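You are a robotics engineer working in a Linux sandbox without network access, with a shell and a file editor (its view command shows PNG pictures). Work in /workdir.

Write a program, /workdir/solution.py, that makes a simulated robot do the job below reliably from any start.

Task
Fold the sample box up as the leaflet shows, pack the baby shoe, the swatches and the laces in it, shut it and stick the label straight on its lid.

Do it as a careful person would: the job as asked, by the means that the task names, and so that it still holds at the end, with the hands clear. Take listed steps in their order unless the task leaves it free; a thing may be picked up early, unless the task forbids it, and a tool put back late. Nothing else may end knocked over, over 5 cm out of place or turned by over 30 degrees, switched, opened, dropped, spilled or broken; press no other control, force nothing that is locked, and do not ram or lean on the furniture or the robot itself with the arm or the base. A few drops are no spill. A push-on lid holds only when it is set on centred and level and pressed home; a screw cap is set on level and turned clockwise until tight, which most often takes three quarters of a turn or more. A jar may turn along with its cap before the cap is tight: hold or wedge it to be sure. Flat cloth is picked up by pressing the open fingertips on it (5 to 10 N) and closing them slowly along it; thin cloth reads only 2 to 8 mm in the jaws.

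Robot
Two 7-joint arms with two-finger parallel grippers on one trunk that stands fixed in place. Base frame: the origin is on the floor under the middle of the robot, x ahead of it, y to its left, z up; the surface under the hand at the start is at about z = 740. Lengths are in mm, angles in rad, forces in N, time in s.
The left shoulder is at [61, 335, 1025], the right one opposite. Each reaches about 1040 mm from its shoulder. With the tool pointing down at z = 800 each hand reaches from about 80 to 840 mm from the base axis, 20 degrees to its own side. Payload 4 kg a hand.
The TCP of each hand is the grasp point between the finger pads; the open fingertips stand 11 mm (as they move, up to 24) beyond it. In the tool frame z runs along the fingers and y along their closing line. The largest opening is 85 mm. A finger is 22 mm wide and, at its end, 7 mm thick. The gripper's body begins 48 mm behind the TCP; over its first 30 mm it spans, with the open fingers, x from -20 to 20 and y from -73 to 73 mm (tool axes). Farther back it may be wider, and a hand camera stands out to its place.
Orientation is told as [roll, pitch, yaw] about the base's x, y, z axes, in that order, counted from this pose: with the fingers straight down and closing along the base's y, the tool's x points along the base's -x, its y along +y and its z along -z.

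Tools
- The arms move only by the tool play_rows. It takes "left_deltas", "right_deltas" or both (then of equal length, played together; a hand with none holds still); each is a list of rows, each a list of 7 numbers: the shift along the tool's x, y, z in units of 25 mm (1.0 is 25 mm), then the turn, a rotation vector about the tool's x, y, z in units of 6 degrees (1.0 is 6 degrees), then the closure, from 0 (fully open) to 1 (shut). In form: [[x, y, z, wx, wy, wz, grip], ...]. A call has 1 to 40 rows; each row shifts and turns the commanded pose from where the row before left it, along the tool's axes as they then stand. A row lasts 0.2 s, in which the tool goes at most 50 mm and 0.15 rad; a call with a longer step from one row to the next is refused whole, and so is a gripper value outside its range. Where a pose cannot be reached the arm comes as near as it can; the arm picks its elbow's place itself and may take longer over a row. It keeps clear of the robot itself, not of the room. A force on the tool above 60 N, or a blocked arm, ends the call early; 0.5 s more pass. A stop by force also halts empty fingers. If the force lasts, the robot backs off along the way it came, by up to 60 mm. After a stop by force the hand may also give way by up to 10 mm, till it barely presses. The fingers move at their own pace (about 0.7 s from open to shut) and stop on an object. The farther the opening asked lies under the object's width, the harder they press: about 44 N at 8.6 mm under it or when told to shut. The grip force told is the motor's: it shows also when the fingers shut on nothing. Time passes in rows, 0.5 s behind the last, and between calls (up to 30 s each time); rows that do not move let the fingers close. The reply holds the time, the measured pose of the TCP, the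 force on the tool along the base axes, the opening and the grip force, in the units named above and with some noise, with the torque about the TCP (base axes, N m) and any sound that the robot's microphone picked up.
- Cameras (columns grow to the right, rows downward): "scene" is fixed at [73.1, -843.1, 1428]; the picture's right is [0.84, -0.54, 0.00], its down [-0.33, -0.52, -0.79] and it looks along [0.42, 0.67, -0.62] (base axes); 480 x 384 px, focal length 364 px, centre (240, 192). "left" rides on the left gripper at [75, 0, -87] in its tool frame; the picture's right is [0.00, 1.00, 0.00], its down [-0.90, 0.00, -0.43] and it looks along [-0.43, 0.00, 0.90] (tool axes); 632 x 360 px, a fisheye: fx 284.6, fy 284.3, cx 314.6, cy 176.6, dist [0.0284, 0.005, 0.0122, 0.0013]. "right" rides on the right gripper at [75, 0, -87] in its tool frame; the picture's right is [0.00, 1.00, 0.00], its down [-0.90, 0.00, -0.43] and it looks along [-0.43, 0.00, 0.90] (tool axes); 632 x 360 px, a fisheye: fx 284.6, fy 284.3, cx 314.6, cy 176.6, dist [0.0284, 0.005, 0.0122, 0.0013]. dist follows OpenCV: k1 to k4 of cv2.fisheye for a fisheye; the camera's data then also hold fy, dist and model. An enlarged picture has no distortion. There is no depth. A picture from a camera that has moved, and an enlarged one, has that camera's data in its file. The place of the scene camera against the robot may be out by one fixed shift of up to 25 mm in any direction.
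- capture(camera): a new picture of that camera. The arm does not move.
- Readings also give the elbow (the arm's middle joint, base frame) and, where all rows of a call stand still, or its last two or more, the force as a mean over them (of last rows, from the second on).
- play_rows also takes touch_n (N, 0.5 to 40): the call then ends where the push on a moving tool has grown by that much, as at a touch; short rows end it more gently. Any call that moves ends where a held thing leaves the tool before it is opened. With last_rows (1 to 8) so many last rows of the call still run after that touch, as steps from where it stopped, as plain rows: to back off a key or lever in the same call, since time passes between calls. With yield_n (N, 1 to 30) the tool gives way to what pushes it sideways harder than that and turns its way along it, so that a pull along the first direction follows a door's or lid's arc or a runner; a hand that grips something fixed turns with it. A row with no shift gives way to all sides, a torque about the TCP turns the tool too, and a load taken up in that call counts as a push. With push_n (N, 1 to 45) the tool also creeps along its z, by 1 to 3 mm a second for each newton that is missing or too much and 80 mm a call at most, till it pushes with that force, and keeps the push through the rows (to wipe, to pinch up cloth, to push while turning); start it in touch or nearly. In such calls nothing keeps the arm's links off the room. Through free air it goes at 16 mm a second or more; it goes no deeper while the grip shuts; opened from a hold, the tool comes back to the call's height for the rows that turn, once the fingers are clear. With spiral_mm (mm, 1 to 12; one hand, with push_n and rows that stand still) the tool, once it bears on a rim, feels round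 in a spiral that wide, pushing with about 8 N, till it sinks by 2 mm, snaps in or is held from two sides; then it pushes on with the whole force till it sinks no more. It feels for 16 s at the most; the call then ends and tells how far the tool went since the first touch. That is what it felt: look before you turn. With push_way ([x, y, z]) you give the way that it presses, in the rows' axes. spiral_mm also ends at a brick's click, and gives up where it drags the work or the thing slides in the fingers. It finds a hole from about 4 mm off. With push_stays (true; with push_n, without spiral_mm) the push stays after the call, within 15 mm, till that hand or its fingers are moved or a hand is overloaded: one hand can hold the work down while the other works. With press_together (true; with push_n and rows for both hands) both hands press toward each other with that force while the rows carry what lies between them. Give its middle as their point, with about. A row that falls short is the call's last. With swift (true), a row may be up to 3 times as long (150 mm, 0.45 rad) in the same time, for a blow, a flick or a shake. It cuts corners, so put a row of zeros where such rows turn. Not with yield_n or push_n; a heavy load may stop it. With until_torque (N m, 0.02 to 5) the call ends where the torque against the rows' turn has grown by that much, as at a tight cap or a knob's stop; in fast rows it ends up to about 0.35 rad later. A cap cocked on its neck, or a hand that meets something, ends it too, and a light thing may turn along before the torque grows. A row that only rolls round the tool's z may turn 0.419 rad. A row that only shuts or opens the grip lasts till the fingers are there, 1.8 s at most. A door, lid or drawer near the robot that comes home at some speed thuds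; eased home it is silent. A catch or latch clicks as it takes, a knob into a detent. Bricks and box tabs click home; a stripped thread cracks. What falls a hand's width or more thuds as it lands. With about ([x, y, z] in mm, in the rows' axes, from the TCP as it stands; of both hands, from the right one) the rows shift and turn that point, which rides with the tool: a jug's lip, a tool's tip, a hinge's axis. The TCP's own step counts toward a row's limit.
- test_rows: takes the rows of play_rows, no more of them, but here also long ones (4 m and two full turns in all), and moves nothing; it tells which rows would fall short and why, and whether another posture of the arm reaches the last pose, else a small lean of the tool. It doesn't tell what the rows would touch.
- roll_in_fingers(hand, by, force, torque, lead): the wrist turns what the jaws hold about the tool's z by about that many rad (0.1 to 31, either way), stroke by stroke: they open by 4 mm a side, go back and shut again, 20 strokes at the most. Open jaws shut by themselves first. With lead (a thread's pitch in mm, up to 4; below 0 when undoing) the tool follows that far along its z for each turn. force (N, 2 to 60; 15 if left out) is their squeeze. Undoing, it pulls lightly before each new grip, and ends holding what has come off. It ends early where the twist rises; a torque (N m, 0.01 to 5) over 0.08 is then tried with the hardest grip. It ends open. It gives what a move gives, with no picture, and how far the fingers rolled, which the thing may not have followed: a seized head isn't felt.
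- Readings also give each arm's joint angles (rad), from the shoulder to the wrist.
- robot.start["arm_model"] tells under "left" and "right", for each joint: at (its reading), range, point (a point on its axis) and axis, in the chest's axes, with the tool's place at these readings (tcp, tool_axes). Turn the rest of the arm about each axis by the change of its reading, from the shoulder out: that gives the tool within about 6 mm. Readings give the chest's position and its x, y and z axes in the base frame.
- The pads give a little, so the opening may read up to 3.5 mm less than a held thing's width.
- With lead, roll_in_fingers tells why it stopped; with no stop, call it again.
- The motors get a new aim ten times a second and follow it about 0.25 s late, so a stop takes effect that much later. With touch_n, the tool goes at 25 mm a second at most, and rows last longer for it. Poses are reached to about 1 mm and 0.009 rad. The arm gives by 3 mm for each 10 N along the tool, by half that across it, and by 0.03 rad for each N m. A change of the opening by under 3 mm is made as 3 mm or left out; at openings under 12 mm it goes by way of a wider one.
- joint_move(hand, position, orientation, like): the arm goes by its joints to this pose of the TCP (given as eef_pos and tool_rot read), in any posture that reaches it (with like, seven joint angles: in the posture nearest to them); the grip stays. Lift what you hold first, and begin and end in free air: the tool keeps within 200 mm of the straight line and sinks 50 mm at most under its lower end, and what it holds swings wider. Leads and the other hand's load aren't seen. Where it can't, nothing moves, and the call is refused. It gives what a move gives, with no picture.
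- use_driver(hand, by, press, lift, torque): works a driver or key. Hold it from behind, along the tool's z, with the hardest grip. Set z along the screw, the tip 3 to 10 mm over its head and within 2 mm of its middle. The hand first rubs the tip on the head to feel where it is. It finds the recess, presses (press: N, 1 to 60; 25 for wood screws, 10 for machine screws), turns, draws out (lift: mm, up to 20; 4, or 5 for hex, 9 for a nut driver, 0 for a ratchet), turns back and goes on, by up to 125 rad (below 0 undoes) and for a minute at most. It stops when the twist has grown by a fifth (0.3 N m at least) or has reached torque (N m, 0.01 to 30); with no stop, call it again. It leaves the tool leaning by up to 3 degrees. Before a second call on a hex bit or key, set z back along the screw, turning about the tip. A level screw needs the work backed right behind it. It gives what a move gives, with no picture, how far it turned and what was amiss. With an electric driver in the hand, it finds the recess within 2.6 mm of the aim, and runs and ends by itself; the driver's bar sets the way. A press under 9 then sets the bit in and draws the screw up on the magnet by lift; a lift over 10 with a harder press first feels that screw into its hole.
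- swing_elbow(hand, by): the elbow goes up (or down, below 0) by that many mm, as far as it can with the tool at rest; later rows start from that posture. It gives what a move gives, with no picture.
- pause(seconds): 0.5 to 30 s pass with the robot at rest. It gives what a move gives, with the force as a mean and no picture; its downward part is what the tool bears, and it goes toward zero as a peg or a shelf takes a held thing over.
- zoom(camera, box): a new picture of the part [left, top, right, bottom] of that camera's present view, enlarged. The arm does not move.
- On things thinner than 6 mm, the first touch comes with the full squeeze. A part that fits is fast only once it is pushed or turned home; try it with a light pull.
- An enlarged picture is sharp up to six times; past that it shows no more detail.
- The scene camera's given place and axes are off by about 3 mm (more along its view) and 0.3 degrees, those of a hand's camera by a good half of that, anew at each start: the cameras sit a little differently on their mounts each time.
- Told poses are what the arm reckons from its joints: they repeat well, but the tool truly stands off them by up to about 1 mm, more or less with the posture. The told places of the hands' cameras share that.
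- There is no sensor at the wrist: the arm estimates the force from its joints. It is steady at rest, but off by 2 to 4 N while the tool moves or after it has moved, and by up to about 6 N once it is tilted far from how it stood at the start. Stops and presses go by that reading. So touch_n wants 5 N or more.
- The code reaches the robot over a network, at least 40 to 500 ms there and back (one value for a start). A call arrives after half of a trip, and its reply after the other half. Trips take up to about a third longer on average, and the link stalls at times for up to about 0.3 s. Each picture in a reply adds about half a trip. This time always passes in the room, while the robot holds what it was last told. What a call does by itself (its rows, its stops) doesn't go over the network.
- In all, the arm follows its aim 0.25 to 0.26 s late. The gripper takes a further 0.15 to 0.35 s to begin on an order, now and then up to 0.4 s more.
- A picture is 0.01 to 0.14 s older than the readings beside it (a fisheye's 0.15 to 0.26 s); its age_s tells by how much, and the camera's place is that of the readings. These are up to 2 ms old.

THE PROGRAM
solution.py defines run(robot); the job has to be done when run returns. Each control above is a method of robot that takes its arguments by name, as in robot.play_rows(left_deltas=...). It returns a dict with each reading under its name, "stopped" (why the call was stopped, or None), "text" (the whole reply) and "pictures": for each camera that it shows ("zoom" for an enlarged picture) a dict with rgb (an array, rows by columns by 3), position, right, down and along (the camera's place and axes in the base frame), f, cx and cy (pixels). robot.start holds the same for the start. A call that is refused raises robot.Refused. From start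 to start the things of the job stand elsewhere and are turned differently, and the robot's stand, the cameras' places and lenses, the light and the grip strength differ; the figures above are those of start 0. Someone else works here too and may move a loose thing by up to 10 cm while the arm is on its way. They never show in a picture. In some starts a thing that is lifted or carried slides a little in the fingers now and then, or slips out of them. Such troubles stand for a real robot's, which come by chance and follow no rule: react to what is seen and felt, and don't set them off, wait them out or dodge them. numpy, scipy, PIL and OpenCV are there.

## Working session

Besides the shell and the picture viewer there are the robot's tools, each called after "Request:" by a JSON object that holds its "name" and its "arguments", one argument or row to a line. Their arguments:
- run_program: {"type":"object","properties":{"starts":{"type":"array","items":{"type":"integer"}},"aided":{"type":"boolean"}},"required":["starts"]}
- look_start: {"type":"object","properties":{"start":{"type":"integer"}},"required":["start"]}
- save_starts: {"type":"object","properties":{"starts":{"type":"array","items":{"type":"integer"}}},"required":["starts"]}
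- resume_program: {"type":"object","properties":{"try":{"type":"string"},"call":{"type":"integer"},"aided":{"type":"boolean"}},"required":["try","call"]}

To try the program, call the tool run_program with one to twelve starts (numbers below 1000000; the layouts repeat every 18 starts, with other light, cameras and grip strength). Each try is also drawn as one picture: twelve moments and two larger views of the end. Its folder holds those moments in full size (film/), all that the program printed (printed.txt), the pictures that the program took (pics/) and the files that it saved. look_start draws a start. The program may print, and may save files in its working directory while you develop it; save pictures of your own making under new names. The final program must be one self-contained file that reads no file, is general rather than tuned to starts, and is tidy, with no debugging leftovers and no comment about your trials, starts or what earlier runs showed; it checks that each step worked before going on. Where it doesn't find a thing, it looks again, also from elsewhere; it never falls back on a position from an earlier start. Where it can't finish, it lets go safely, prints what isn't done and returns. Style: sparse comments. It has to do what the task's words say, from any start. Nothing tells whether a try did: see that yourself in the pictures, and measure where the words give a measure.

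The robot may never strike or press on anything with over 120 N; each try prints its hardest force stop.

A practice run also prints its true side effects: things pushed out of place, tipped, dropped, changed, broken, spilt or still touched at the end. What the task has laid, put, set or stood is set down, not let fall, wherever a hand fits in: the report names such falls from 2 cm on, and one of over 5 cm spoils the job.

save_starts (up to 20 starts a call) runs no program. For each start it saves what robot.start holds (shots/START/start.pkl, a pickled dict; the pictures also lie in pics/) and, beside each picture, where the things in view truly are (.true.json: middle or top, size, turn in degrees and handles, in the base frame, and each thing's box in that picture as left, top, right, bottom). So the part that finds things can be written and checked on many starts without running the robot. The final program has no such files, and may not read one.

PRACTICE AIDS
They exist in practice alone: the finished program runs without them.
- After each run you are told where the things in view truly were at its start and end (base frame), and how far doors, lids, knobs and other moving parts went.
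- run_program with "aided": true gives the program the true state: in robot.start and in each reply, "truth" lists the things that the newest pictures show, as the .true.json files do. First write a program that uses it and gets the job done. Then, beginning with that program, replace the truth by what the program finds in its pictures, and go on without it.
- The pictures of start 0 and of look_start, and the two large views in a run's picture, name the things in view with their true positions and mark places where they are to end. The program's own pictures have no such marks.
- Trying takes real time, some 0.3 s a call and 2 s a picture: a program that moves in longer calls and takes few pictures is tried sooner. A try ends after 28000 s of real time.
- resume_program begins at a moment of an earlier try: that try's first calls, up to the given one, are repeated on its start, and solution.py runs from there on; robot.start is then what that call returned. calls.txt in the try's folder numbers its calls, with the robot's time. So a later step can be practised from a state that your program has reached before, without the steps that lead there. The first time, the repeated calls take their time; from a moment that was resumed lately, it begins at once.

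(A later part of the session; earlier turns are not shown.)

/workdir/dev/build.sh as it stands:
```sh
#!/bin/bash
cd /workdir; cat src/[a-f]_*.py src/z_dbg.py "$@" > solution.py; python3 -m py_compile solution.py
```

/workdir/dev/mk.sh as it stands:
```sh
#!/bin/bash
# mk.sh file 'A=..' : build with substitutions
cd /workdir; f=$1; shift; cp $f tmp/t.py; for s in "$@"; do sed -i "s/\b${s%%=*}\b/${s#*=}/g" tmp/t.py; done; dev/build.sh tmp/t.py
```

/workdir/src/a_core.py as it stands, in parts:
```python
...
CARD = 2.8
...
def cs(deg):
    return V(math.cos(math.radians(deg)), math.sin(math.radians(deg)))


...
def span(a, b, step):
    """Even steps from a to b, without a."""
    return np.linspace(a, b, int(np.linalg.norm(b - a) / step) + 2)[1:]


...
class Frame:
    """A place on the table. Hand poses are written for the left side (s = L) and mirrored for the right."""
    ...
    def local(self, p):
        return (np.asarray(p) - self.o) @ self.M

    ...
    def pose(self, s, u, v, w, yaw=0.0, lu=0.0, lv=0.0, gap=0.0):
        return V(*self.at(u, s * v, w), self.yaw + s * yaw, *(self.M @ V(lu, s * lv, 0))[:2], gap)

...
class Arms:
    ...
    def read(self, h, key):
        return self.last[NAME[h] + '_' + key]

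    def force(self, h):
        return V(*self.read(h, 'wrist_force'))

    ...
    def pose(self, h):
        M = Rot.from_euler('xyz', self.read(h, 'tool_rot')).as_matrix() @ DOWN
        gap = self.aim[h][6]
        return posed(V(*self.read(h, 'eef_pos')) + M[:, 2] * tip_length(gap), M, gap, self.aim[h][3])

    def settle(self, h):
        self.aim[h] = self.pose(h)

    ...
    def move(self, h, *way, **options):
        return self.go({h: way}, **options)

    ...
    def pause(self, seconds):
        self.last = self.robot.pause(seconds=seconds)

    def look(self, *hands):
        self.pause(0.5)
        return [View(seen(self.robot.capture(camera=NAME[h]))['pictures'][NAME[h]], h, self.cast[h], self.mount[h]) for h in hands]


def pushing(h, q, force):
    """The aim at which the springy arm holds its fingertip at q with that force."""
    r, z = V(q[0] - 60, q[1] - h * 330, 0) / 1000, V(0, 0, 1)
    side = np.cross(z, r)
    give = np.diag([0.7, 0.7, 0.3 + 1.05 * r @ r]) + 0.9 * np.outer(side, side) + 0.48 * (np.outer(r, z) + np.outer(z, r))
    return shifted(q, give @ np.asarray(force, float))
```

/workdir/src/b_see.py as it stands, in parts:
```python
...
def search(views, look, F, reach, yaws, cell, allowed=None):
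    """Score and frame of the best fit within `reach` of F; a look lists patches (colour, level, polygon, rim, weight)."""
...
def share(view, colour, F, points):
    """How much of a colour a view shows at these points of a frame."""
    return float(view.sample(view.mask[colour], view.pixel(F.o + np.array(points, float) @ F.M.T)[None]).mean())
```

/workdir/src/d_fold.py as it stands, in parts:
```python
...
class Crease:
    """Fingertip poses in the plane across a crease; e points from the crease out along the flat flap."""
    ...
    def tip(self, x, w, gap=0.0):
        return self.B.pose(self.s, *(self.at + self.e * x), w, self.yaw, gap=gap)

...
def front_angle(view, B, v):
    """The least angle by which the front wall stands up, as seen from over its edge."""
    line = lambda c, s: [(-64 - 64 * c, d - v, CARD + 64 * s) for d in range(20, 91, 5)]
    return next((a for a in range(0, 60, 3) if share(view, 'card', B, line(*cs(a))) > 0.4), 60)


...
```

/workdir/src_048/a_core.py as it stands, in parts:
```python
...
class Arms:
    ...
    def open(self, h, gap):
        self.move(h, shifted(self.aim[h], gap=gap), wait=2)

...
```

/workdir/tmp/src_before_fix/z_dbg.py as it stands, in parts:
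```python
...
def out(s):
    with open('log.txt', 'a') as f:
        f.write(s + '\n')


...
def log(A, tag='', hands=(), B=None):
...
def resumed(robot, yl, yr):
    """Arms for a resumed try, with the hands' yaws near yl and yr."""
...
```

```bash
cd /workdir; cat src/e_pack.py src/f_label.py src/z_dbg.py; cat dev/final.py dev/sum.sh
```

```text
# ---------------------------------------------------------------- packing
# For each thing: the hand, the grip's place along the thing and its height, the opening, and the widths of a good grip.
PICKS = {'baby shoe': (R, -18, 18, 70, (22, 54)), 'swatches': (R, 0, 3, 85, (60, 72)), 'laces': (L, 0, 3, 85, (68, 81))}
# Where each thing goes in the tray: u, the level that it rests on, the hand's yaw and its lean along u.
BERTHS = {'baby shoe': (25, CARD, 90, -14), 'swatches': (-30, CARD, 0, 0), 'laces': (-27, CARD + HEIGHT['swatches'], 0, 0)}
BOX = [(rect(-66, 66, -95, 95), 72), (rect(60, 160, -145, 145), 230)]
WALLS = [(rect(-200, -63, -200, 200), 70), (rect(63, 200, -200, 200), 70), (rect(90, 200, -200, 200), 230),
         (rect(-200, 200, 85, 200), 71), (rect(-200, 200, -200, -85), 71)]


def lane(B, h, yaw, gap):
    return B.pose(h, -20, 250, 140, yaw, gap=gap)


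def beside(B, h, q):
    """The pose q, moved out to the lane where the way to it leads past the open lid."""
    u, v, _ = B.local(q[:3])
    return shifted(q, h * B.M[:, 1] * max(0, 250 - h * v) * (u > 40))


def clearance(q, solids):
    """The least room between a hand, on its way in to q, and solids (frame, outline, height)."""
    half = q[6] / 2
    body = [(a * x, b * y, -s) for a in (-1, 1) for b in (-1, 0, 1)
            for s, x, y in ((0, 11, half + 7), (20, 11, half + 15), (51, 15, half + 32), (90, 20, 75), (140, 32, 32), (220, 32, 32))]
    body += [(x, y, -s) for x in (-58, 58, 92) for y in (-20, 20) for s in (96, 139)]
    points = q[:3] + np.concatenate([V(*body) - (0, 0, d) for d in (0, 25, 50, 75)]) @ tool_axes(q).T
    room = []
    for F, outline, height in solids:
        p = F.local(points)
        room.append(np.maximum(np.maximum(outline.min(0) - p[:, :2], p[:, :2] - outline.max(0)).max(1), p[:, 2] - height).min())
    return min(room)


def pick_pose(F, name, gap, solids, usual):
    """The grip on a thing that best keeps the hand off the solids, how far it leans toward its camera, and its room."""
    h, along, w, _, _ = PICKS[name]
    shoe, options = name == 'baby shoe', []
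    for flip in (0, 180):
        yaw = h * 140 + wrap(F.yaw + flip + (0 if shoe else 90) - h * 140)
        for a in (0, -12, 12, -24, 24, -36):
            for b in (0, -10, 10, -20, 20) if shoe else (0,):
                q = V(*F.at(along, 0, w + 11 * abs(cs(a)[1])), yaw, *(rz(yaw) @ V(-a, b, 0))[:2], gap)
                room, arm = clearance(q, solids), min(reach(h, backed(q, d)) for d in (0, 75))
                cost = (np.interp(room, (-40, 5, 15), (300, 12, 0)) + np.interp(arm, (150, 255, 280, 680, 800), (300, 10, 0, 0, 300))
                        + 0.3 * abs(a) + 0.7 * abs(b) + 0.04 * abs(yaw - usual) + 3 * max(0, abs(h * yaw - 145) - 155))
                options.append((cost, q, a, room))
    note('grip', *min(options, key=lambda o: o[0])[1:])
    return min(options, key=lambda o: o[0])[1:]


def crowded(B, F, name):
    return pick_pose(F, name, PICKS[name][3], [(B, *part) for part in BOX], 0)[2] < 2


def pick(A, table, B, name, inside):
    """Grips a thing on the table or in the tray; gives which way it points, the grip's lean and its height, or None."""
    (h, _, _, gap, (narrowest, widest)), (u, level, yaw, _) = PICKS[name], BERTHS[name]
    if inside:
        F, solids, gap = B.moved(u, 0, 90, level), [(B, *wall) for wall in WALLS], gap - 20 * (name == 'baby shoe')
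    else:
        F, solids = table.things[name], [(B, *part) for part in BOX]
        solids += [(G, OUTLINE[k], HEIGHT[k]) for k, G in table.things.items() if k != name]
    q, lean, room = pick_pose(F, name, gap, solids, h * (yaw + 60))
    if not inside:
        A.move(h, lane(B, h, 60, 60), beside(B, h, at_least(backed(q, 85), 140)))
    for _ in range(5):
        A.travel({h: backed(q, 85)}, 140)
        G = spot(A.look(h), name, F, table.within)
        if G is None and inside:
            return None
        if G is None:
            A.move(h, raised(A.aim[h], 130))
            G = spot(A.look(h), name, F, table.within) or table.seek(A, name)
        same, F = F.near(G, 12, 12, 180), G
        q, lean, room = pick_pose(F, name, gap, solids, A.aim[h][3])
        if not inside:
            table.things[name] = F
        if room < -5 if inside else not same and crowded(B, F, name):
            return None
        if same:
            break
    A.move(h, backed(q, 75), backed(q, 45), speed=20)
    A.move(h, q, speed=12, touch_n=14)
    if A.pose(h)[2] < q[2] + 5:
        A.move(h, shifted(q, gap=narrowest - 2), wait=4)
        if narrowest < A.width(h) < widest:
            A.jaws(h, 0)
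            log(A, 'gripped', [h])
            return np.sign(cs(q[3]) @ cs(F.yaw)), lean, A.aim[h][2] - F.o[2]
    log(A, 'missed', [h])
    A.jaws(h, gap)
    A.move(h, backed(A.aim[h], 85), speed=25)
    return None


def level_way(a, b):
    """Poses from a to b along which the lean turns with the hand, so that what it holds stays level."""
    spin = b[3] - a[3]
    return [turned(a, spin * t) * (1 - t) + turned(b, spin * (t - 1)) * t for t in np.linspace(0, 1, 2 + int(abs(spin) / 45))[1:]]


def stow(A, B, name, toe, lean, w, inside):
    """Carries the held thing low over the wall and sets it down in the tray; False where it was lost or met the rim."""
    (h, along, *_), (u, level, yaw, lu) = PICKS[name], BERTHS[name]
    shoe, grip = name == 'baby shoe', A.aim[h]
    w += 3 if shoe else 12 * abs(cs(lean)[1])
    P = lambda d, gap=0.0, v=0: B.pose(h, u + d * cs(lu)[1], v + along * toe, level + w + d, yaw, lu, -lean * shoe, gap)
    over = 92 - level
    if inside:
        way = [raised(grip, 12), P(16)]
    else:
        up = at_least(backed(grip, 60), 92 + w)
        out = beside(B, h, up)
        way = [backed(grip, 60), up, out, *level_way(out, P(over, 0, 250)), P(over)]
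    if not A.move(h, *way, speed=32):
        return False
    A.move(h, *map(P, (14, 11, 8, 5, 2, -1)), speed=15, touch_n=10)
    log(A, 'set', [h], B)
    if not A.holds(h):
        A.move(h, P(120), speed=20)
        return False
    if A.pose(h)[2] > P(24)[2]:
        A.move(h, P(over + 15), speed=20)
        A.move(h, *way[-2::-1], speed=32)
        A.let_go(h)
        return False
    A.jaws(h, min(85, A.width(h) + 9))
    A.move(h, P(120, A.aim[h][6]), speed=20)
    return True


def pack(A, table, B, name):
    """Packs a thing till a look into the tray shows it there; one that fell in is taken up and set down properly."""
    h, areas, fell = PICKS[name][0], [], False
    colour, w, least = {'baby shoe': ('red', 25, 1000), 'swatches': ('pale', 20, 300), 'laces': ('blue', 30, 250)}[name]
    for _ in range(12):
        A.unwind()
        A.travel({-h: lane(B, -h, 0, 60)}, 140)
        up = at_least(A.aim[h], 140)
        if np.linalg.norm((up[:3] - B.o)[:2]) > 90:
            A.move(h, up, beside(B, h, up), lane(B, h, 0, 60))
        B, view = find_box(A, h, B, TRAY)
        areas.append(9 * 38 * 53 * share(view, colour, B, [(u, v, w) for u in range(-51, 61, 3) for v in range(-78, 79, 3)]))
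        log(A, 'in tray %s %d' % (name, areas[-1]), [], B)
        inside = areas[-1] > areas[0] + least
        if inside and not fell:
            table.things.pop(name)
            return B
        W = table.packing_place(B) if not inside and crowded(B, table.things[name], name) else B
        if not B.near(W, 12, 5):
            A.move(h, lane(B, h, 0, 60))
            hold_wall(A, B, -h)
            B = slide_box(A, B, W, -h)
            continue
        try:
            grip = pick(A, table, B, name, inside)
            fell = grip is not None and not stow(A, B, name, *grip, inside)
        except Bump:
            fell = A.holds(h)
            A.let_go(h)
    raise Trouble('the %s cannot be got into the box' % name)


# ---------------------------------------------------------------- shutting
HINGE = V(64, 0, 69.7)


def lid_axes(bend):
    """Along the lid from its hinge, and out of its inner face; the lid stands upright at 0."""
    c, s = cs(bend)
    return V(-s, 0, c), V(-c, 0, -s)


def top_grip(B, h, bend, gap, v=-40.0):
    """Jaws across the tuck flap, on the other hand's half."""
    u, _, w = HINGE + 140 * lid_axes(bend)[0]
    return B.pose(h, u, v, w, 270, 0, 24, gap)


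def wing_grip(B, s, bend, out, ahead, gap):
    """Jaws across the lid from its side; `out` and `ahead` place the front fingertip from the wing's crease."""
    (e, n), v = lid_axes(bend), V(0, 1, 0)
    c, sn = cs(68)
    return B.grip(s, HINGE + (82 + out) * v + 92 * e + (ahead - gap / 2) * n, c * e + sn * v, c * v - sn * e, gap, 270)


def fold_wing(A, B, s, rest):
    """One hand holds the lid upright while the hand s folds its wing flat on it and keeps hold of both."""
    ahead = B.M @ V(12, 0, 0)
    A.go({-s: [B.pose(-s, -20, 150, 300, 200, 0, 24, 75), shifted(top_grip(B, -s, rest, 75, 115), ahead)],
          s: [B.pose(s, -20, 220, 200, 200, 0, 40, 44), wing_grip(B, s, 0, 100, 0, 44)]})
    for lean in (rest, rest + 22, rest - 22):
        A.move(-s, shifted(top_grip(B, -s, lean, 75), ahead), speed=25)
        if A.shut(-s, top_grip(B, -s, lean, 0)):
            break
        A.jaws(-s, 75)
        A.move(-s, shifted(top_grip(B, -s, lean, 75, 115), ahead))
    else:
        raise Trouble('the lid cannot be got hold of')
    A.move(-s, *(raised(top_grip(B, -s, a, 0), -3) for a in span(lean, 0, 10)), speed=15)
    A.bear(-s, 12)
    log(A, 'upright', [-s], B)
    for _ in range(3):
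        A.move(s, wing_grip(B, s, 0, 85, -26, 44), wing_grip(B, s, 0, 36, -24, 44), speed=25)
        A.move(s, *(wing_grip(B, s, 0, *p, 44) for p in ((36, 0), (28, 18), (14, 29), (0, 33), (-13, 30), (-23, 23))), speed=12)
        A.move(s, wing_grip(B, s, 0, -22, 12, 22), wing_grip(B, s, 0, -20, 1, 0), speed=6, wait=6)
        log(A, 'wing flat', [s, -s], B)
        if 4.3 < A.width(s) < 12:
            A.jaws(-s, 30)
            A.move(-s, raised(top_grip(B, -s, 0, 30, -10), 65), speed=25)
            return
        A.move(s, wing_grip(B, s, 0, -20, 22, 44), wait=2)
        A.move(s, wing_grip(B, s, 0, 85, 22, 44), speed=15)
    raise Trouble('the %s wing does not fold' % NAME[s])


def tuck_pose(B, bend, fold, deeper):
    """The right fingertip on the outside of the tuck flap."""
    e, (d, inward) = lid_axes(bend)[0], lid_axes(bend + fold)
    lean = -np.interp(bend + fold, (100, 170, 200), (0, 14, 30))
    off = 1.4 + 10 * abs(inward @ lid_axes(90 - lean)[0]) - deeper
    return B.pose(R, *(HINGE + (0, -35, 0) + 123.7 * e + 34 * d - off * inward), 180, lean, 8)


def on_lid(B, bend, above=0.0):
    return B.pose(R, *(HINGE + 100 * lid_axes(bend)[0] + (0, 0, 1.6 + 10 * abs(cs(bend)[0]) + above)), 180, 0, 8)


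def tuck_in(A, B):
    """The left hand lowers the lid while the right steers the tuck flap inside the front wall and then takes over."""
    hold = lambda a, gap=0: raised(wing_grip(B, L, a, -20, 1 + gap / 2, gap), -3)
    F, bends = B.moved(5, 0), np.linspace(28, 66, 8)
    A.go({L: [hold(a) for a in (0, 14, 28)], R: [raised(tuck_pose(B, 28, 0, -15), 70)]}, 30)
    A.move(R, tuck_pose(B, 28, 0, -12))
    for folded, fold in ((0, 106), (106, 118), (118, 130)):
        A.move(R, *(tuck_pose(F, 28, f, f / 25) for f in span(folded, fold, 14)), speed=12)
        log(A, 'tuck', [L, R], B)
        ways = {L: [hold(a) for a in bends], R: [tuck_pose(F, a, fold, 5) for a in bends]}
        A.go(ways, 8, abreast=True)
        log(A, 'lid 66', [L, R], B)
        if A.pose(L)[2] < A.aim[L][2] + 4:
            break
        A.go({h: way[::-1] for h, way in ways.items()}, 12, abreast=True)
    else:
        raise Trouble('the tuck flap does not go in')
    off = tuck_pose(F, 66, 105, -18)
    A.move(R, off, raised(off, 55), on_lid(B, 66, 25), on_lid(B, 66, -3), speed=20)
    A.move(L, hold(66, 12), wait=2)
    A.move(L, *(wing_grip(B, L, 66, *p) for p in ((-14, 12, 30), (-4, 16, 36), (16, 16, 36))),
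           raised(wing_grip(B, L, 66, 40, 16, 36), 30), raised(wing_grip(B, L, 66, 75, 16, 36), 50), speed=8)
    log(A, 'left away', [L, R], B)


def side_view(B):
    return B.pose(R, -20, 170, 110, 270, 15, 45, 85)


def shut_box(A, B):
    A.unwind()
    fold_wing(A, B, R, -24)
    A.move(L, B.pose(L, 64, 220, 250, 270, 0, 40, 44))
    A.move(R, wing_grip(B, R, 0, -20, 22, 44), wait=2)
    A.move(R, wing_grip(B, R, 0, 70, 22, 44), speed=15)
    A.move(R, B.pose(R, -20, 200, 200, 120, 0, 30, 60))
    B, _ = find_box(A, R, B, TRAY)
    fold_wing(A, B, L, -12)
    tuck_in(A, B)
    A.move(R, on_lid(B, 75), on_lid(B, 83), speed=6)
    for deep in (4, 8, 11):
        A.move(R, on_lid(B, 90, -deep), speed=6, wait=4)
        log(A, 'shut', [R], B)
        A.move(R, on_lid(B, 90, 25), speed=5)
        A.go({R: [on_lid(B, 90, 100)], L: [aside(L, 240, 18)]})
        B, _ = find_box(A, R, B, SHUT)
        A.travel({R: side_view(B)}, 160)
        ajar = share(A.look(R)[0], 'card', B, [(u, 82, w) for u in range(-55, -19, 5) for w in (78, 81, 84)])
        log(A, 'ajar %.2f' % ajar, [], B)
        if ajar < 0.3:
            return B
        A.travel({R: on_lid(B, 90, 60)}, 200)
    raise Trouble('the lid does not stay shut')


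# ---------------------------------------------------------------- the label
# How far past its place the hand holds the label, how high over the lid, and how steeply.
LAYING = [(12, 110, 0), (12, 72, 21), (9, 50, 21), (6, 36, 21), (3.5, 26, 21)]


def label_place(B):
    """Right of the lid's middle, as the leaflet shows it."""
    return B.moved(2, -20)


def label_grip(G, psi, du, dv, w, slope=0.0, roll=0.0, gap=0.0):
    """Jaws across the label's near left corner, coming in from `psi` degrees left of straight ahead."""
    M = turn((roll, slope, 0), 1)
    c, s = cs(psi)
    return G.grip(L, V(du - 31 - 11 * s, 38 + dv, w), M @ V(-c, s, 0), M @ V(s, c, 0), gap, 220)


def laying(S, psi, past, w, slope):
    return label_grip(S, psi, past, -past, LID + w, slope, slope)


def label_angle(G):
    return next((psi for psi in range(80, 25, -5) if reach(L, label_grip(G, psi, 0, 0, 75)) < 660), 25)


def watch_pose(B):
    return B.pose(R, 0, 110, 160, 90, 10, 25, 60)


def fetch_label(A, table, B):
    """Peels the label off its feeder by the corner that overhangs; gives the angle of the grip."""
    G = table.things['label']
    for _ in range(4):
        A.travel({L: G.pose(L, -18, 0, 160, 180, gap=60)}, 170)
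        views = A.look(L)
        F = spot(views, 'label', G, table.within) or table.seek(A, 'label')
        same, G = G.near(F, 25, 10), F
        if same:
            break
    table.things['label'] = G = fit_edges(views, G, ON_FEEDER, 5)[0]
    psi = label_angle(G)
    P = lambda d=0.0, gap=0.0: label_grip(G, psi, 0, 0, 75.2 + d, gap=gap)
    peeled = lambda d: label_grip(G, psi, 0, -d * d / 100, 75.2 + d, 0, math.degrees(math.asin(d / 45)))
    A.go({L: [backed(P(90, 18), 50), backed(P(0, 18), 50)], R: [watch_pose(B)]})
    A.settle(L)
    A.move(L, P(0, 18), speed=15)
    A.shut(L, P())
    log(A, 'pinch %d' % psi, [L], G)
    slack = A.force(L)[2]
    A.move(L, *map(peeled, (4, 8, 12, 16)), speed=1.5, wait=2)
    log(A, 'peeled', [L], G)
    if slack - A.force(L)[2] > 4:
        A.move(L, *map(peeled, (20, 25, 30)), speed=1.5, wait=2)
    A.move(L, P(40), P(110), speed=10)
    log(A, 'up', [L], G)
    return psi


def lay_label(A, B, psi):
    """Lays the label's far part on the lid and steers it to its place; False where the hand holds none."""
    # While its corner is held up, the label shows a little beyond the place where it will lie.
    S, T = label_place(B).moved(3.6, 0), label_place(B).moved(1.5, 0, 3.1)
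    for p, speed in zip(LAYING, (30, 20, 6, 6, 6)):
        A.move(L, laying(T, psi, *p), speed=speed)
    for _ in range(4):
        view, = A.look(R)
        F = spot_shape(view, S, LAID, 45, 0.25)
        log(A, 'laid', [L], S)
        if F is None or S.near(F, 4, 1.4):
            break
        T = Frame(*(S.o + rz(S.yaw - F.yaw) @ (T.o - F.o))[:2], T.yaw + S.yaw - F.yaw)
        A.move(L, *(laying(T, psi, *p) for p in LAYING[1:]), speed=8)
    return share(view, 'card', S, [(u, v, LID) for u in range(-30, 31, 5) for v in range(-35, 21, 5)]) < 0.7


def stick_label(A, table, B):
    for _ in range(3):
        A.unwind()
        A.travel({R: watch_pose(B)}, 160)
        psi = fetch_label(A, table, B)
        if lay_label(A, B, psi):
            break
        A.move(L, at_least(A.aim[L], 180))
        A.let_go(L)
    else:
        raise Trouble('the label does not come off its feeder')
    S = label_place(B)
    q = S.pose(R, 22, 22, LID + 2.5, 90, 0, 15)
    A.move(R, raised(q, 30), raised(q, 10))
    A.press(R, q, 15)
    A.move(L, raised(A.aim[L], 3, 10), wait=2)
    A.move(L, backed(A.aim[L], 20), speed=3)
    A.move(L, backed(A.aim[L], 60), at_least(backed(A.aim[L], 80), 190), aside(L, 240, 18))
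    A.move(R, raised(q, 30))
    B, view = find_box(A, R, B, SHUT)
    S = spot_shape(view, S, ON_LID, 30) or S
    dabs = [S.pose(R, u, -v, LID, 90, gap=40) for v in (-38, -13, 13, 38) for u in (14, 0, -14)]
    A.move(R, raised(dabs[0], 30))
    A.move(R, *(p for q in dabs for p in (raised(q, 5), *[pushing(R, q, (0, 0, -12))] * 2, raised(q, 5))), speed=10)
    B, view = find_box(A, R, B, SHUT)
    F = spot_shape(view, label_place(B), ON_LID, 30)
    note('label', F, B)
    if F is None or not label_place(B).near(F, 15, 5):
        raise Trouble('the label is not straight in its place')


# ---------------------------------------------------------------- the job
def run(robot):
    A, table = Arms(robot), Table()
    left = ['folding the box', *('packing the ' + name for name in PICKS), 'shutting the box', 'labelling it']
    try:
        B = fold_box(A, table)
        left.pop(0)
        for name in PICKS:
            B = pack(A, table, B, name)
            left.pop(0)
        B = shut_box(A, B)
        left.pop(0)
        stick_label(A, table, B)
        left.pop(0)
        A.move(R, aside(R, 90, 60))
    except Exception as why:
        print('Stopped: %s. Not done: %s.' % (why, ', '.join(left) or 'nothing'))
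        try:
            A.let_go(L, R)
        except (Trouble, robot.Refused) as why:
            print('The hands could not be drawn back: %s.' % why)


SHORT = {'front wall': 'F', 'back wall': 'B', 'lid': 'Lid', 'tuck flap': 'T', 'left front ear': 'LFe', 'left back ear': 'LBe',
         'right front ear': 'RFe', 'right back ear': 'RBe', 'left outer wall': 'LO', 'left wall top': 'LT', 'left inner wall': 'LI',
         'right outer wall': 'RO', 'right wall top': 'RT', 'right inner wall': 'RI', 'left lid wing': 'LW', 'right lid wing': 'RW'}
SEEN, TRUE, PEND, CALLS = {}, {}, [], [0]


def out(s):
    with open('log.txt', 'a') as f:
        f.write(s + '\n')


def seen(r):
    TRUE.update({t['name']: t for t in r.get('truth', [])})
    return r


def fmt(x):
    if isinstance(x, Frame):
        return '(%.1f,%.1f,%.1f)' % (*x.o[:2], x.yaw)
    if isinstance(x, np.ndarray):
        return str(np.round(x, 1).tolist())
    return '%.2f' % x if isinstance(x, float) else str(x)


def true_of(name):
    t = TRUE.get({'blank': 'sample box', 'boot': 'football boot'}.get(name, name))
    return t and 'T(%d,%d,%d)' % (*t['centre'][:2], wrap(t['yaw'] + (0 if name == 'laces' else 90)))


def note(*a):
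    name = a[1] if a[0] == 'spot' else a[0]
    name = 'blank' if name.startswith('shape') else name
    out('   ' + ' '.join(map(fmt, a)) + ' ' + (true_of(name) or ''))


def trace(A):
    seen(A.last)
    for ln in A.last['text'].split('\n'):
        if ln and not ln.startswith(('t:', 'left_', 'right_', 'chest', 'left joints', 'right joints', 'stops so', 'hardest')):
            out(' !! t%.0f %s' % (A.last['t'], ln[:200]))


def log(A, tag='', hands=(), B=None):
    T = {t['name']: t for t in A.last.get('truth', [])}
    s = '%s t%.0f' % (tag, A.last['t'])
    for h in hands:
        p, f = A.pose(h)[:3], A.force(h)
        d = A.aim[h][:3] - p
        if B is not None:
            p, f, d = B.local(p), f @ B.M, d @ B.M
        s += ' %s[%.1f %.1f %.1f] d[%.0f %.0f %.0f] f[%.0f %.0f %.0f]' % (NAME[h][0], *p, *d, *f)
        s += ' e%d j%d,%d,%d|%d,%d,%d' % (A.slant(h), *np.degrees(A.read(h, 'joint angles'))[[0, 1, 2, 4, 5, 6]])
        if A.width(h) > 1:
            s += ' w%.1f' % A.width(h)
    if 'sample box' in T and B is not None:
        b = T['sample box']
        s += ' box%.0f,%.0f,%.0f/%d' % (*B.local(b['centre'])[:2], wrap(b['yaw'] + 90 - B.yaw), b['tilt'])
    for k, v in SHORT.items():
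        if 'sample box ' + k in T:
            a = T['sample box ' + k]['now']
            if abs(a - SEEN.get(k, 0)) > 1.9:
                s += ' %s%.0f' % (v, a)
                SEEN[k] = a
    out(s)


def resumed(robot, yl, yr):
    """Arms for a resumed try, with the hands' yaws near yl and yr."""
    pics = robot.start.setdefault('pictures', {})
    for h in NAME:
        if NAME[h] not in pics:
            pics[NAME[h]] = robot.capture(camera=NAME[h])['pictures'][NAME[h]]
    A = Arms(robot)
    A.cast = dict.fromkeys(NAME, np.ones(3))
    for h, yaw in ((L, yl), (R, yr)):
        A.aim[h][3] = yaw
        A.settle(h)
    return A
import re, glob, py_compile
s = ''.join(open(f).read() for f in sorted(glob.glob('/workdir/src/[a-f]_*.py')))
s = ''.join(l for l in s.splitlines(True) if not re.match(r'\s+(log|note|trace)\(', l))
s = s.replace("seen(self.robot.capture(camera=NAME[h]))", "self.robot.capture(camera=NAME[h])")
open('/workdir/solution.py', 'w').write(s)
py_compile.compile('/workdir/solution.py', doraise=True)
print(len(s.splitlines()), 'lines; longest', max(map(len, s.splitlines())))
#!/bin/bash
# usage: sum.sh NNN  -> compact summary of a batch
python3 - "$1" <<'PY'
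import sys,glob,re
for d in sorted(glob.glob('/workdir/runs/%s_start*'%sys.argv[1]),key=lambda d:int(d.split('start')[1])):
    n=int(d.split('start')[1]); P=open(d+'/printed.txt').read().strip()
    try: L=open(d+'/log.txt').read().split('\n')
    except OSError: print(n,P); continue
    g=lambda p:[l for l in L if l.strip().startswith(p)]
    f=lambda l:[list(map(float,x.split(','))) for x in re.findall(r'\(([-\d.,]+)\)',l)]
    s='%d(%d)'%(n,n%18)
    for k,want in (('survey',1),('push',3),('pinched',1),('lid t',1),('hem',2),('pressed',2),('outside',2),('gripped',3),('missed',0),('wing flat',2),('tuck',1),('shut',1),('pinch ',1),('laid',1),('elbow',None)):
        if want is not None and len(g(k))!=want: s+=' %s*%d'%(k,len(g(k)))
    s+=' set'+str([float(re.search(r'\[\S+ \S+ (\S+)\]',l).group(1)) for l in g('set')])
    s+=' clk'+''.join(l.split()[3] for l in g('outside'))+' out'+str([float(l.split()[1]) for l in g('outside')]).replace('0.0','0')
    s+=' ajar'+','.join(l.split()[1] for l in g('ajar'))
    if g('label') and len(f(g('label')[0]))>1:
        F,B=f(g('label')[0])[:2]; i=max(k for k,l in enumerate(L) if l.startswith('laid')); la=f(L[i-1])[0]
        import math; c,sn=math.cos(math.radians(B[2])),math.sin(math.radians(B[2])); dx,dy=F[0]-B[0],F[1]-B[1]
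        s+=' label(%.0f,%.0f,%.1f) laid%.1f'%(c*dx+sn*dy,-sn*dx+c*dy,F[2]-B[2],la[2]-B[2])
    ev=[l for l in L if l.startswith(' !!') and 'click' not in l and 'as was asked' not in l]
    k=[i for i,l in enumerate(L) if l.startswith('in tray')]; k=k[0] if k else len(L)
    ev=[l for i,l in enumerate(L) if l in ev and not('left the tool' in l and i<k and any(x.startswith(('down','pressed','loose')) for x in L[max(0,i-3):i]))]
    print(s,P[:200]); 
    for l in ev[:5]: print('     ',re.sub('; the commanded.*|approached as far as the arm can|\(1 is at the shoulder\)','',l)[:150])
PY
```

```bash
cd /workdir; python3 - <<'E'
import glob,re,math
seen={}
for d in sorted(glob.glob('runs/07[5-9]_start*')):
    n=int(d.split('start')[1])
    try: L=open(d+'/log.txt').read().split('\n')
    except OSError: continue
    s=[l for l in L if l.strip().startswith('survey')]
    b=[l for l in L if l.strip().startswith('blank')]
    if not s or not b: continue
    edge=float(s[0].split()[2]); x,y,yaw=map(float,re.search(r'\(([-\d.,]+)\)',b[0]).group(1).split(','))
    v=b[0].split()[2]
    c,sn=math.cos(math.radians(yaw)),math.sin(math.radians(yaw))
    dist=[round(x-133.5*c+vv*sn-edge) for vv in (-50,-30,30,50,68)]
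    push=[l for l in L if l.startswith('push')][0]
    fr=[l.split()[2] for l in L if l.startswith('front at')]
    seen.setdefault(n%18,[]).append((n,edge,x,y,yaw,v,dist,re.search(r'push (\S+) t\d+ r(\[.*?\])',push).groups(),fr))
for k in sorted(seen):
    for e in seen[k][:3]: print(k,*e)
E
```

```text
0 432 280.0 513.1 -90.7 5.3 30 [96, 97, 103, 105, 106] ('-1.3', '[-136.7 -30.1 0.3]') ['0', '39']
0 450 280.0 514.6 -89.4 5.6 30 [97, 99, 105, 107, 108] ('-0.6', '[-137.4 -30.8 0.8]') ['0', '42']
1 433 276.0 465.5 69.3 -1.8 30 [58, 57, 55, 54, 54] ('-2.3', '[-135.7 -30.8 0.2]') ['0', '39']
1 451 276.0 466.8 70.0 -1.9 30 [59, 58, 56, 56, 55] ('-1.0', '[-137.0 -31.0 -0.1]') ['0', '39']
2 452 228.0 401.2 37.1 15.8 30 [31, 37, 53, 58, 63] ('-0.1', '[-137.9 -30.1 0.2]') ['0', '36']
3 453 228.0 383.9 -4.6 3.6 30 [20, 21, 25, 26, 27] ('-1.9', '[-136.1 -31.0 0.2]') ['0', '39']
4 454 228.0 404.3 -0.3 31.9 30 [37, 47, 79, 89, 99] ('-0.8', '[-137.2 -30.6 0.2]') ['0', '39']
5 455 376.0 509.4 12.9 -19.1 68 [24, 17, -3, -9, -15] ('-1.9', '[-136.1 -68.8 -0.3]') ['0', '42']
6 456 376.0 488.5 -50.2 21.7 68 [-30, -23, 0, 7, 14] ('-8.6', '[-129.4 -67.5 2.6]') ['0', '0', '0', '0', '3', '3', '0', '0', '3', '0', '0', '0', '0', '6', '6']
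7 439 228.0 369.5 -41.6 14.8 30 [0, 5, 20, 25, 30] ('-0.7', '[-137.3 -30.9 0.3]') ['0', '42']
8 440 276.0 385.9 -6.2 -3.8 30 [-20, -21, -25, -27, -28] ('-2.4', '[-135.6 -30.9 -0.7]') ['0', '42']
9 441 228.0 373.3 94.7 -5.5 30 [17, 15, 10, 8, 6] ('-0.9', '[-137.1 -30.9 0.1]') ['0', '39']
10 442 380.0 495.8 68.5 -25.6 30 [17, 8, -18, -26, -34] ('0.6', '[-138.6 -32.0 -1.5]') ['0', '42']
10 460 380.0 496.6 69.3 -25.7 30 [18, 9, -17, -25, -33] ('-0.1', '[-137.9 -30.9 -0.9]') ['0', '42']
11 443 228.0 406.7 -92.7 10.7 30 [38, 42, 53, 57, 60] ('-2.2', '[-135.8 -30.5 0.2]') ['0', '39']
12 444 280.0 532.2 59.4 9.2 30 [112, 116, 125, 128, 131] ('-1.5', '[-136.5 -31.0 0.2]') ['0', '39']
13 409 228.0 375.6 -65.3 -4.3 30 [18, 17, 12, 11, 9] ('-2.1', '[-135.9 -30.8 0.2]') ['0', '39']
13 463 228.0 375.1 -64.5 -4.1 30 [18, 16, 12, 10, 9] ('-1.9', '[-136.1 -30.5 0.1]') ['0', '39']
14 464 328.0 499.2 30.8 3.6 30 [35, 36, 40, 41, 42] ('-1.1', '[-136.9 -30.8 0.4]') ['0', '42', '39']
15 465 280.0 468.6 15.4 10.0 30 [48, 52, 62, 66, 69] ('-0.3', '[-137.7 -31.2 0.1]') ['0', '42']
16 466 328.0 438.5 88.2 -8.8 30 [-14, -17, -26, -29, -32] ('-1.2', '[-136.8 -31.9 -1.4]') ['0', '42']
17 467 276.0 431.0 -31.8 -13.6 30 [37, 32, 18, 13, 9] ('-1.1', '[-136.9 -31.5 0.1]') ['0', '39']
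```

```bash
cd /workdir; grep -n -E "^(push|peeled|front at|pinched)" runs/079_start456/log.txt | head -20 | cut -c1-260; echo; for d in runs/*_start420 runs/*_start438; do echo $d; grep -n -E "^(push|peeled|front at|pinched)" $d/log.txt | head -6 | cut -c1-260; done
```

```text
12:front at 0 t32 box1,-0,-1/0
13:push -8.6 t35 r[-129.4 -67.5 2.6] d[-0 -1 -2] f[-2 -0 4] e41 j18,37,-11|16,24,69 l[10.1 -63.4 5.6] d[-9 7 -20] f[4 -4 25] e66 j20,55,-17|-25,30,-29 box1,-0,-1/0
14:push -1.4 t39 r[-136.6 -67.8 -0.1] d[7 -0 1] f[-10 1 2] e41 j18,37,-11|16,24,69 l[10.1 -63.4 5.6] d[-9 7 -20] f[4 -4 25] e66 j20,55,-17|-25,30,-29 box1,-0,-1/0
15:peeled t42 r[-80.5 -67.5 64.8] d[1 -1 -1] f[-3 1 1] e46 j15,33,-14|12,40,73 box1,-0,-1/0 F11
16:front at 0 t47 box1,-0,-1/0
17:push 4.2 t51 r[-142.2 -68.4 0.4] d[13 0 1] f[-19 -0 5] e42 j18,37,-11|16,25,68 l[10.6 -63.3 5.6] d[-10 7 -19] f[5 -3 24] e65 j20,55,-17|-25,30,-29 box1,-0,-1/0
18:peeled t54 r[-80.9 -67.5 70.2] d[0 -1 -1] f[-2 -0 2] e46 j15,32,-15|12,41,74 box1,-0,-1/0
19:front at 0 t59 box1,-0,-1/0
20:push 4.2 t63 r[-142.2 -67.3 0.5] d[13 -1 0] f[-18 -0 5] e42 j18,37,-11|17,24,68 l[10.5 -63.3 5.6] d[-10 7 -20] f[4 -3 25] e66 j20,55,-17|-25,30,-29 box1,-0,-1/0
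21:peeled t66 r[-81.3 -68.1 70.7] d[1 -0 -1] f[-1 1 1] e47 j15,32,-15|12,41,74 box1,-0,0/0
22:pinched 64 t75 r[-84.4 -49.4 40.9] d[2 -1 -1] f[-0 -0 0] e-47 j46,30,18|20,-14,58 box1,-0,-1/0
33:front at 0 t115 box-0,4,-0/0
34:push 2.7 t119 r[-140.7 -30.2 0.5] d[11 -0 0] f[-15 -0 2] e30 j27,37,-7|10,25,67 l[10.7 -24.3 5.6] d[-10 5 -18] f[5 -2 25] e95 j12,54,-24|-17,26,-30 box3,4,1/0
35:peeled t122 r[-80.4 -30.0 68.6] d[0 -0 -0] f[-2 -1 1] e37 j23,32,-11|8,41,71 box3,4,1/0
36:front at 3 t127 box3,4,1/0
37:push 3.0 t131 r[-141.0 -29.4 -0.1] d[12 -1 1] f[-14 1 5] e30 j27,37,-7|10,24,67 l[10.5 -24.4 5.6] d[-10 5 -18] f[5 -2 26] e93 j12,54,-24|-17,26,-30 box3,4,1/0
38:peeled t134 r[-80.6 -29.4 68.4] d[0 -1 0] f[-2 -0 1] e36 j23,32,-11|8,41,71 box3,4,1/0
39:front at 3 t139 box3,4,1/0
40:push 2.9 t142 r[-140.9 -28.8 -0.1] d[12 -2 1] f[-16 2 4] e30 j27,37,-8|10,24,67 l[10.5 -24.5 5.6] d[-10 5 -18] f[5 -2 25] e93 j12,54,-24|-17,26,-30 box3,4,1/0
41:peeled t146 r[-81.2 -29.8 68.6] d[1 -1 -0] f[-1 0 1] e37 j23,32,-11|8,41,71 box3,4,1/0

runs/064_start420
12:push -8.5 t32 r[-129.5 -30.4 3.0] d[0 -0 -2] f[-4 -1 4] e31 j26,37,-8|12,24,66 l[10.3 -25.3 5.2] d[-9 6 -18] f[3 1 26] e58 j17,52,-15|-32,28,-20 box-1,-0,-1/0
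13:push 0.0 t36 r[-138.0 -30.1 0.3] d[8 -0 0] f[-12 1 2] e33 j26,37,-8|12,24,66 l[10.2 -25.3 5.2] d[-9 6 -18] f[3 1 26] e58 j17,52,-15|-32,28,-20 box-1,-0,-1/0
14:peeled t39 r[-79.3 -30.0 66.9] d[-0 -0 -1] f[-1 -1 -0] e35 j23,33,-10|9,40,71 box-1,-0,-1/0 F29
15:pinched 64 t47 r[-95.1 -52.8 44.5] d[12 3 -4] f[-22 -7 16] e-46 j46,29,19|21,-13,57 box18,1,2/0 F39
17:push -9.2 t52 r[-128.8 -29.9 1.3] d[-1 -0 -0] f[0 -2 1] e42 j24,37,-11|17,25,62 l[13.9 -22.5 5.2] d[-13 3 -18] f[5 5 26] e58 j18,52,-14|-31,29,-20 box18,1,2/0 F30
18:peeled t55 r[-79.3 -29.7 59.9] d[0 -1 -0] f[0 -0 0] e49 j20,34,-15|13,40,67 box18,1,2/0
runs/065_start420
9:push -4.0 t161 r[-0.7 -236.6 0.0] d[-0 5 -1] f[0 -9 3] e87 j-1,40,-24|34,29,131 l[94.7 68.8 163.4] d[-1 -1 -12] f[3 0 17] e57 j-17,58,-12|-72,75,-30 w3.3 box1,3,0/0
10:peeled t164 r[-1.6 -173.5 62.4] d[0 1 -2] f[-3 -4 6] e93 j2,34,-30|26,40,131 box-0,6,0/0 Lid10 RT9 RI78
runs/066_start420
14:push -4.0 t176 r[-1.4 -236.6 0.2] d[1 5 -1] f[2 -11 2] e114 j-6,41,-32|44,31,124 l[113.3 65.3 160.1] d[-2 -2 -9] f[1 1 10] e57 j-17,58,-12|-72,75,-29 w2.6 box8,2,-2/0 RBe95
15:peeled t179 r[-1.2 -173.7 63.5] d[-0 1 -3] f[-1 -2 10] e118 j-2,36,-39|34,42,125 box8,5,-2/0 RT9 RI78
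runs/067_start420
12:push 2.0 t85 r[-140.0 -50.7 1.4] d[11 0 -0] f[-17 -2 9] e29 j24,37,-7|9,25,74 l[10.1 -45.0 5.1] d[-9 6 -18] f[5 -3 24] e87 j13,55,-22|-17,28,-33 box-4,-2,1/0 F31
13:peeled t89 r[-79.9 -51.0 67.0] d[-0 1 1] f[-1 -1 -1] e29 j23,34,-8|6,42,77 box-4,-2,1/0
14:pinched 64 t96 r[-82.4 -50.5 39.6] d[-0 1 0] f[1 -2 2] e-32 j42,31,13|15,-11,64 box17,-1,2/0
27:push 2.7 t137 r[-140.7 -30.1 1.6] d[11 -0 -1] f[-18 -0 8] e36 j26,39,-9|12,28,69 l[10.4 -25.3 5.3] d[-10 6 -18] f[4 -0 25] e49 j16,52,-11|-36,30,-16 box-3,-2,1/0 F27
28:push 0.4 t141 r[-138.4 -30.2 2.0] d[9 -0 -1] f[-14 -2 7] e30 j27,39,-8|11,28,70 l[10.5 -25.2 5.3] d[-10 6 -18] f[4 -0 25] e49 j16,52,-11|-36,30,-16 box-3,-1,1/0 F32
29:push 1.0 t144 r[-139.0 -30.3 1.5] d[9 -0 -1] f[-16 -0 8] e32 j27,39,-8|11,28,70 l[10.5 -25.2 5.3] d[-10 6 -18] f[4 -0 25] e49 j16,52,-11|-36,30,-16 box-3,-1,1/0
runs/070_start420
39:front at 60 t147 box53,83,4/0 F29
40:pinched 72 t151 r[-77.3 -49.4 42.9] d[-0 -1 -1] f[-0 -2 0] e6 j18,26,0|0,-1,90 box53,83,4/0
52:front at 21 t189 box-3,-2,0/0
53:peeled t194 r[-81.2 -67.8 65.0] d[1 -0 1] f[-4 -1 1] e62 j14,35,-20|17,42,67 box-2,-2,0/0 F83
54:front at 42 t198 box-2,-2,0/0 F44
55:pinched 64 t203 r[-84.6 -49.6 39.1] d[2 -0 1] f[-3 -1 -0] e-68 j53,32,24|29,-12,45 w3.3 box-3,-2,0/0 F64
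runs/071_start420
11:front at 21 t86 box-4,-2,1/0 F29
12:peeled t91 r[-82.4 -50.0 65.2] d[3 -0 0] f[-2 -0 -1] e31 j22,34,-9|7,42,77 box-4,-2,1/0 F83
13:front at 39 t95 box-4,-2,1/0 F44
14:pinched 64 t100 r[-85.3 -50.1 39.4] d[2 0 1] f[-2 -3 -1] e-37 j43,31,14|17,-11,62 w3.3 box-4,-2,1/0 F65
runs/072_start438
12:front at 0 t29 box2,-0,-0/0
13:push -1.9 t33 r[-136.1 -68.1 0.1] d[7 -0 1] f[-8 -0 -0] e63 j13,38,-18|25,26,59 l[10.1 -63.1 4.6] d[-9 6 -19] f[4 1 22] e63 j20,55,-16|-25,30,-28 box2,-0,-0/0
14:peeled t36 r[-82.1 -67.9 66.7] d[2 -0 -3] f[-6 -1 6] e74 j9,34,-24|20,42,66 box2,-0,-0/0 F77
15:front at 39 t41 box2,-0,-0/0 F40
16:pinched 64 t46 r[-82.6 -50.0 40.6] d[-0 -0 -1] f[-0 -1 0] e-72 j52,32,27|34,-16,43 w2.8 box2,-0,-0/0 F63
32:push -3.1 t125 r[-0.5 -237.5 0.1] d[-0 6 -1] f[1 -9 4] e126 j-8,45,-35|44,37,124 l[75.5 62.1 177.4] d[-0 -0 -10] f[-0 5 14] e77 j-19,59,-17|-68,73,-35 w3.1 box1,3,0/0
```

```bash
cd /workdir; cat > dev/t_peel4.py <<'E'


def run(robot):
    A = resumed(robot, 201, -69)
    B = Frame(488.5, -50.2, 21.7)
    v = 68
    C = Crease(B, R, (-64, v), (-1, 0), 90)
    A.aim[L][6] = A.aim[R][6] = 0
    A.settle(L), A.settle(R)
    A.move(R, C.tip(135, 105))
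    view, = A.look(R)
    for r in (66, 67.5):
        line = lambda c, s: [(-64 - r * c, d - v, CARD + r * s) for d in range(20, 91, 5)]
        out('r %.1f ' % r + str([round(share(view, 'card', B, line(*cs(a))), 1) for a in range(0, 20, 2)]))
    start = START
    face = lambda a, d=0: C.tip(67.5 * cs(a)[0] + 11.5 + d, max(1, 67.5 * cs(a)[1] - 7))
    A.move(R, C.tip(100, 70), face(start, 12), speed=30)
    for a in [start, *span(start, 78, 8.5)]:
        A.move(R, pushing(R, face(a), -np.interp(a, (20, 60), (12, 6)) * C.out + (0, 0, 0 if a == start else 2)), speed=6 if a == start else 40)
        p = B.local(A.pose(R)[:3])
        T = {t['name']: t.get('now') for t in A.last.get('truth', [])}
        F = T.get('sample box front wall', -99)
        out('a %.0f tip u %.1f w %.1f f %s  F %.1f edge-low u %.1f w %.1f' % (a, p[0], p[2], (A.force(R) @ B.M).round(1), F, -64 - 67.5 * cs(F)[0] - 1.4 * cs(F)[1], 1.4 + 67.5 * cs(F)[1] - 1.4 * cs(F)[0]))
    A.pause(2)
    A.move(R, C.tip(75, 80))
    view, = A.look(R)
    log(A, 'rest %d' % front_angle(view, B, v), [R], B)
E
dev/mk.sh dev/t_peel4.py 'START=11'
```

```text
(no output)
```

Request:
{"name": "resume_program", "arguments": {
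  "try": "079_start456",
  "call": 24,
  "aided": true
}}

```text
start 456: the program ran to its end; ended at 65 s after 19 calls; force stops 0; side effects: sample box is still touched; picture: runs/084_start456/film.png
truly, at the start (base frame, mm): sample box middle [490.0, -49.0, 741.0], turned -69.0 degrees; baby shoe middle [459.0, -343.0, 762.0], turned 76.0 degrees; sample box inside top [493.0, -48.0, 743.0], turned -69.0 degrees; swatches middle [716.0, -307.0, 748.0], turned 154.0 degrees; laces middle [569.0, 400.0, 749.0], turned 6.0 degrees; label middle [738.0, 260.0, 815.0], turned -95.0 degrees; sample box right front ear middle [443.0, -195.0, 741.0], turned to -0.0 degrees (shut 90.0, open 0.0); sample box right inner wall middle [563.0, -237.0, 741.0], turned to 0.0 degrees (shut 90.0, open 0.0); sample box right wall top middle [550.0, -203.0, 741.0], turned to 0.0 degrees (shut 90.0, open 0.0); sample box right outer wall middle [536.0, -168.0, 741.0], turned to 0.0 degrees (shut 90.0, open 0.0); sample box left wall top middle [430.0, 104.0, 741.0], turned to 0.0 degrees (shut 90.0, open 0.0); sample box left inner wall middle [416.0, 138.0, 741.0], turned to 0.0 degrees (shut 90.0, open 0.0); sample box left outer wall middle [443.0, 69.0, 741.0], turned to 0.0 degrees (shut 90.0, open 0.0); sample box left back ear middle [537.0, 96.0, 741.0], turned to 0.0 degrees (shut 90.0, open 0.0); sample box left front ear middle [356.0, 26.0, 741.0], turned to -0.0 degrees (shut 90.0, open 0.0); sample box front wall middle [399.0, -85.0, 741.0], turned to 0.0 degrees (shut 90.0, open 0.0)
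truly, at the end (base frame, mm): sample box middle [490.0, -50.0, 741.0], turned -69.0 degrees; baby shoe middle [459.0, -343.0, 762.0], turned 76.0 degrees; sample box inside top [493.0, -48.0, 743.0], turned -69.0 degrees; swatches middle [716.0, -307.0, 748.0], turned 154.0 degrees; laces middle [569.0, 400.0, 749.0], turned 6.0 degrees; label middle [738.0, 260.0, 815.0], turned -95.0 degrees; sample box right outer wall middle [536.0, -169.0, 741.0], turned to 0.0 degrees (shut 90.0, open 0.0); sample box back wall middle [581.0, -14.0, 741.0], turned to 0.0 degrees (shut 90.0, open 0.0); sample box right front ear middle [449.0, -193.0, 762.0], turned to 0.0 degrees (shut 90.0, open 0.0); sample box right back ear middle [623.0, -125.0, 742.0], turned to 0.0 degrees (shut 90.0, open 0.0); sample box right wall top middle [550.0, -203.0, 742.0], turned to -0.0 degrees (shut 90.0, open 0.0); sample box front wall middle [406.0, -83.0, 763.0], turned to 38.6 degrees (shut 90.0, open 0.0); sample box right inner wall middle [563.0, -238.0, 742.0], turned to -0.0 degrees (shut 90.0, open 0.0); sample box left outer wall middle [443.0, 69.0, 742.0], turned to 0.0 degrees (shut 90.0, open 0.0); sample box lid middle [671.0, 21.0, 742.0], turned to -0.0 degrees (shut 90.0, open 0.0); sample box right lid wing middle [711.0, -79.0, 742.0], turned to 0.0 degrees (shut 90.0, open 0.0)
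truly, parts that move: sample box right front ear turns from 90 (shut) to 0 (open) degrees: -0 at the start, -0 to -0 on the way, 0 at the end; sample box right inner wall turns from 90 (shut) to 0 (open) degrees: 0 at the start, 0 to 0 on the way, -0 at the end; sample box right wall top turns from 90 (shut) to 0 (open) degrees: 0 at the start, 0 to 0 on the way, -0 at the end; sample box right outer wall turns from 90 (shut) to 0 (open) degrees: 0 at the start, 0 to 0 on the way, 0 at the end; sample box left wall top turns from 90 (shut) to 0 (open) degrees: 0 at the start, 0 to 0 on the way, 0 at the end; sample box left inner wall turns from 90 (shut) to 0 (open) degrees: 0 at the start, 0 to 0 on the way, 0 at the end; sample box left outer wall turns from 90 (shut) to 0 (open) degrees: 0 at the start, 0 to 0 on the way, 0 at the end; sample box left back ear turns from 90 (shut) to 0 (open) degrees: 0 at the start, 0 to 0 on the way, 0 at the end
```

```bash
cd /workdir; cat $(ls -d runs/* | tail -1)/log.txt | cut -c1-220
```

```text
r 66.0 [0.0, 0.0, 0.0, 0.3, 0.7, 0.7, 0.7, 0.7, 0.8, 0.9]
r 67.5 [0.0, 0.0, 0.0, 0.0, 0.2, 0.6, 0.7, 0.7, 0.7, 0.8]
a 11 tip u -141.6 w 7.6 f [-12.2   2.3   3.3]  F 11.2 edge-low u -130.5 w 13.1
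a 19 tip u -138.6 w 17.6 f [-10.6   0.7   2.6]  F 20.2 edge-low u -127.8 w 23.4
a 28 tip u -134.5 w 26.6 f [-10.3   1.2   1.9]  F 28.5 edge-low u -124.0 w 32.4
a 36 tip u -129.5 w 34.6 f [-9.9  1.   3.1]  F 36.6 edge-low u -119.0 w 40.5
a 44 tip u -122.8 w 42.3 f [-9.4  0.5  2.5]  F 45.1 edge-low u -112.6 w 48.2
a 53 tip u -115.3 w 49.1 f [-8.3  0.3  3. ]  F 52.7 edge-low u -106.0 w 54.2
a 61 tip u -107.9 w 54.9 f [-8.7  0.7  5.4]  F 54.7 edge-low u -104.1 w 55.7
a 70 tip u -98.1 w 60.6 f [-8.9 -0.8  8.6]  F 64.2 edge-low u -94.6 w 61.6
a 78 tip u -87.7 w 64.6 f [-7.8 -1.  10.3]  F 73.8 edge-low u -84.2 w 65.8
rest 36 t64 r[-138.8 -68.4 79.9] d[-0 0 0] f[-1 -1 1] e46 j13,26,-16|11,37,73 box1,-0,-1/0 F39
```

```bash
cd /workdir; dev/mk.sh dev/t_peel4.py 'START=3'
```

```text
(no output)
```

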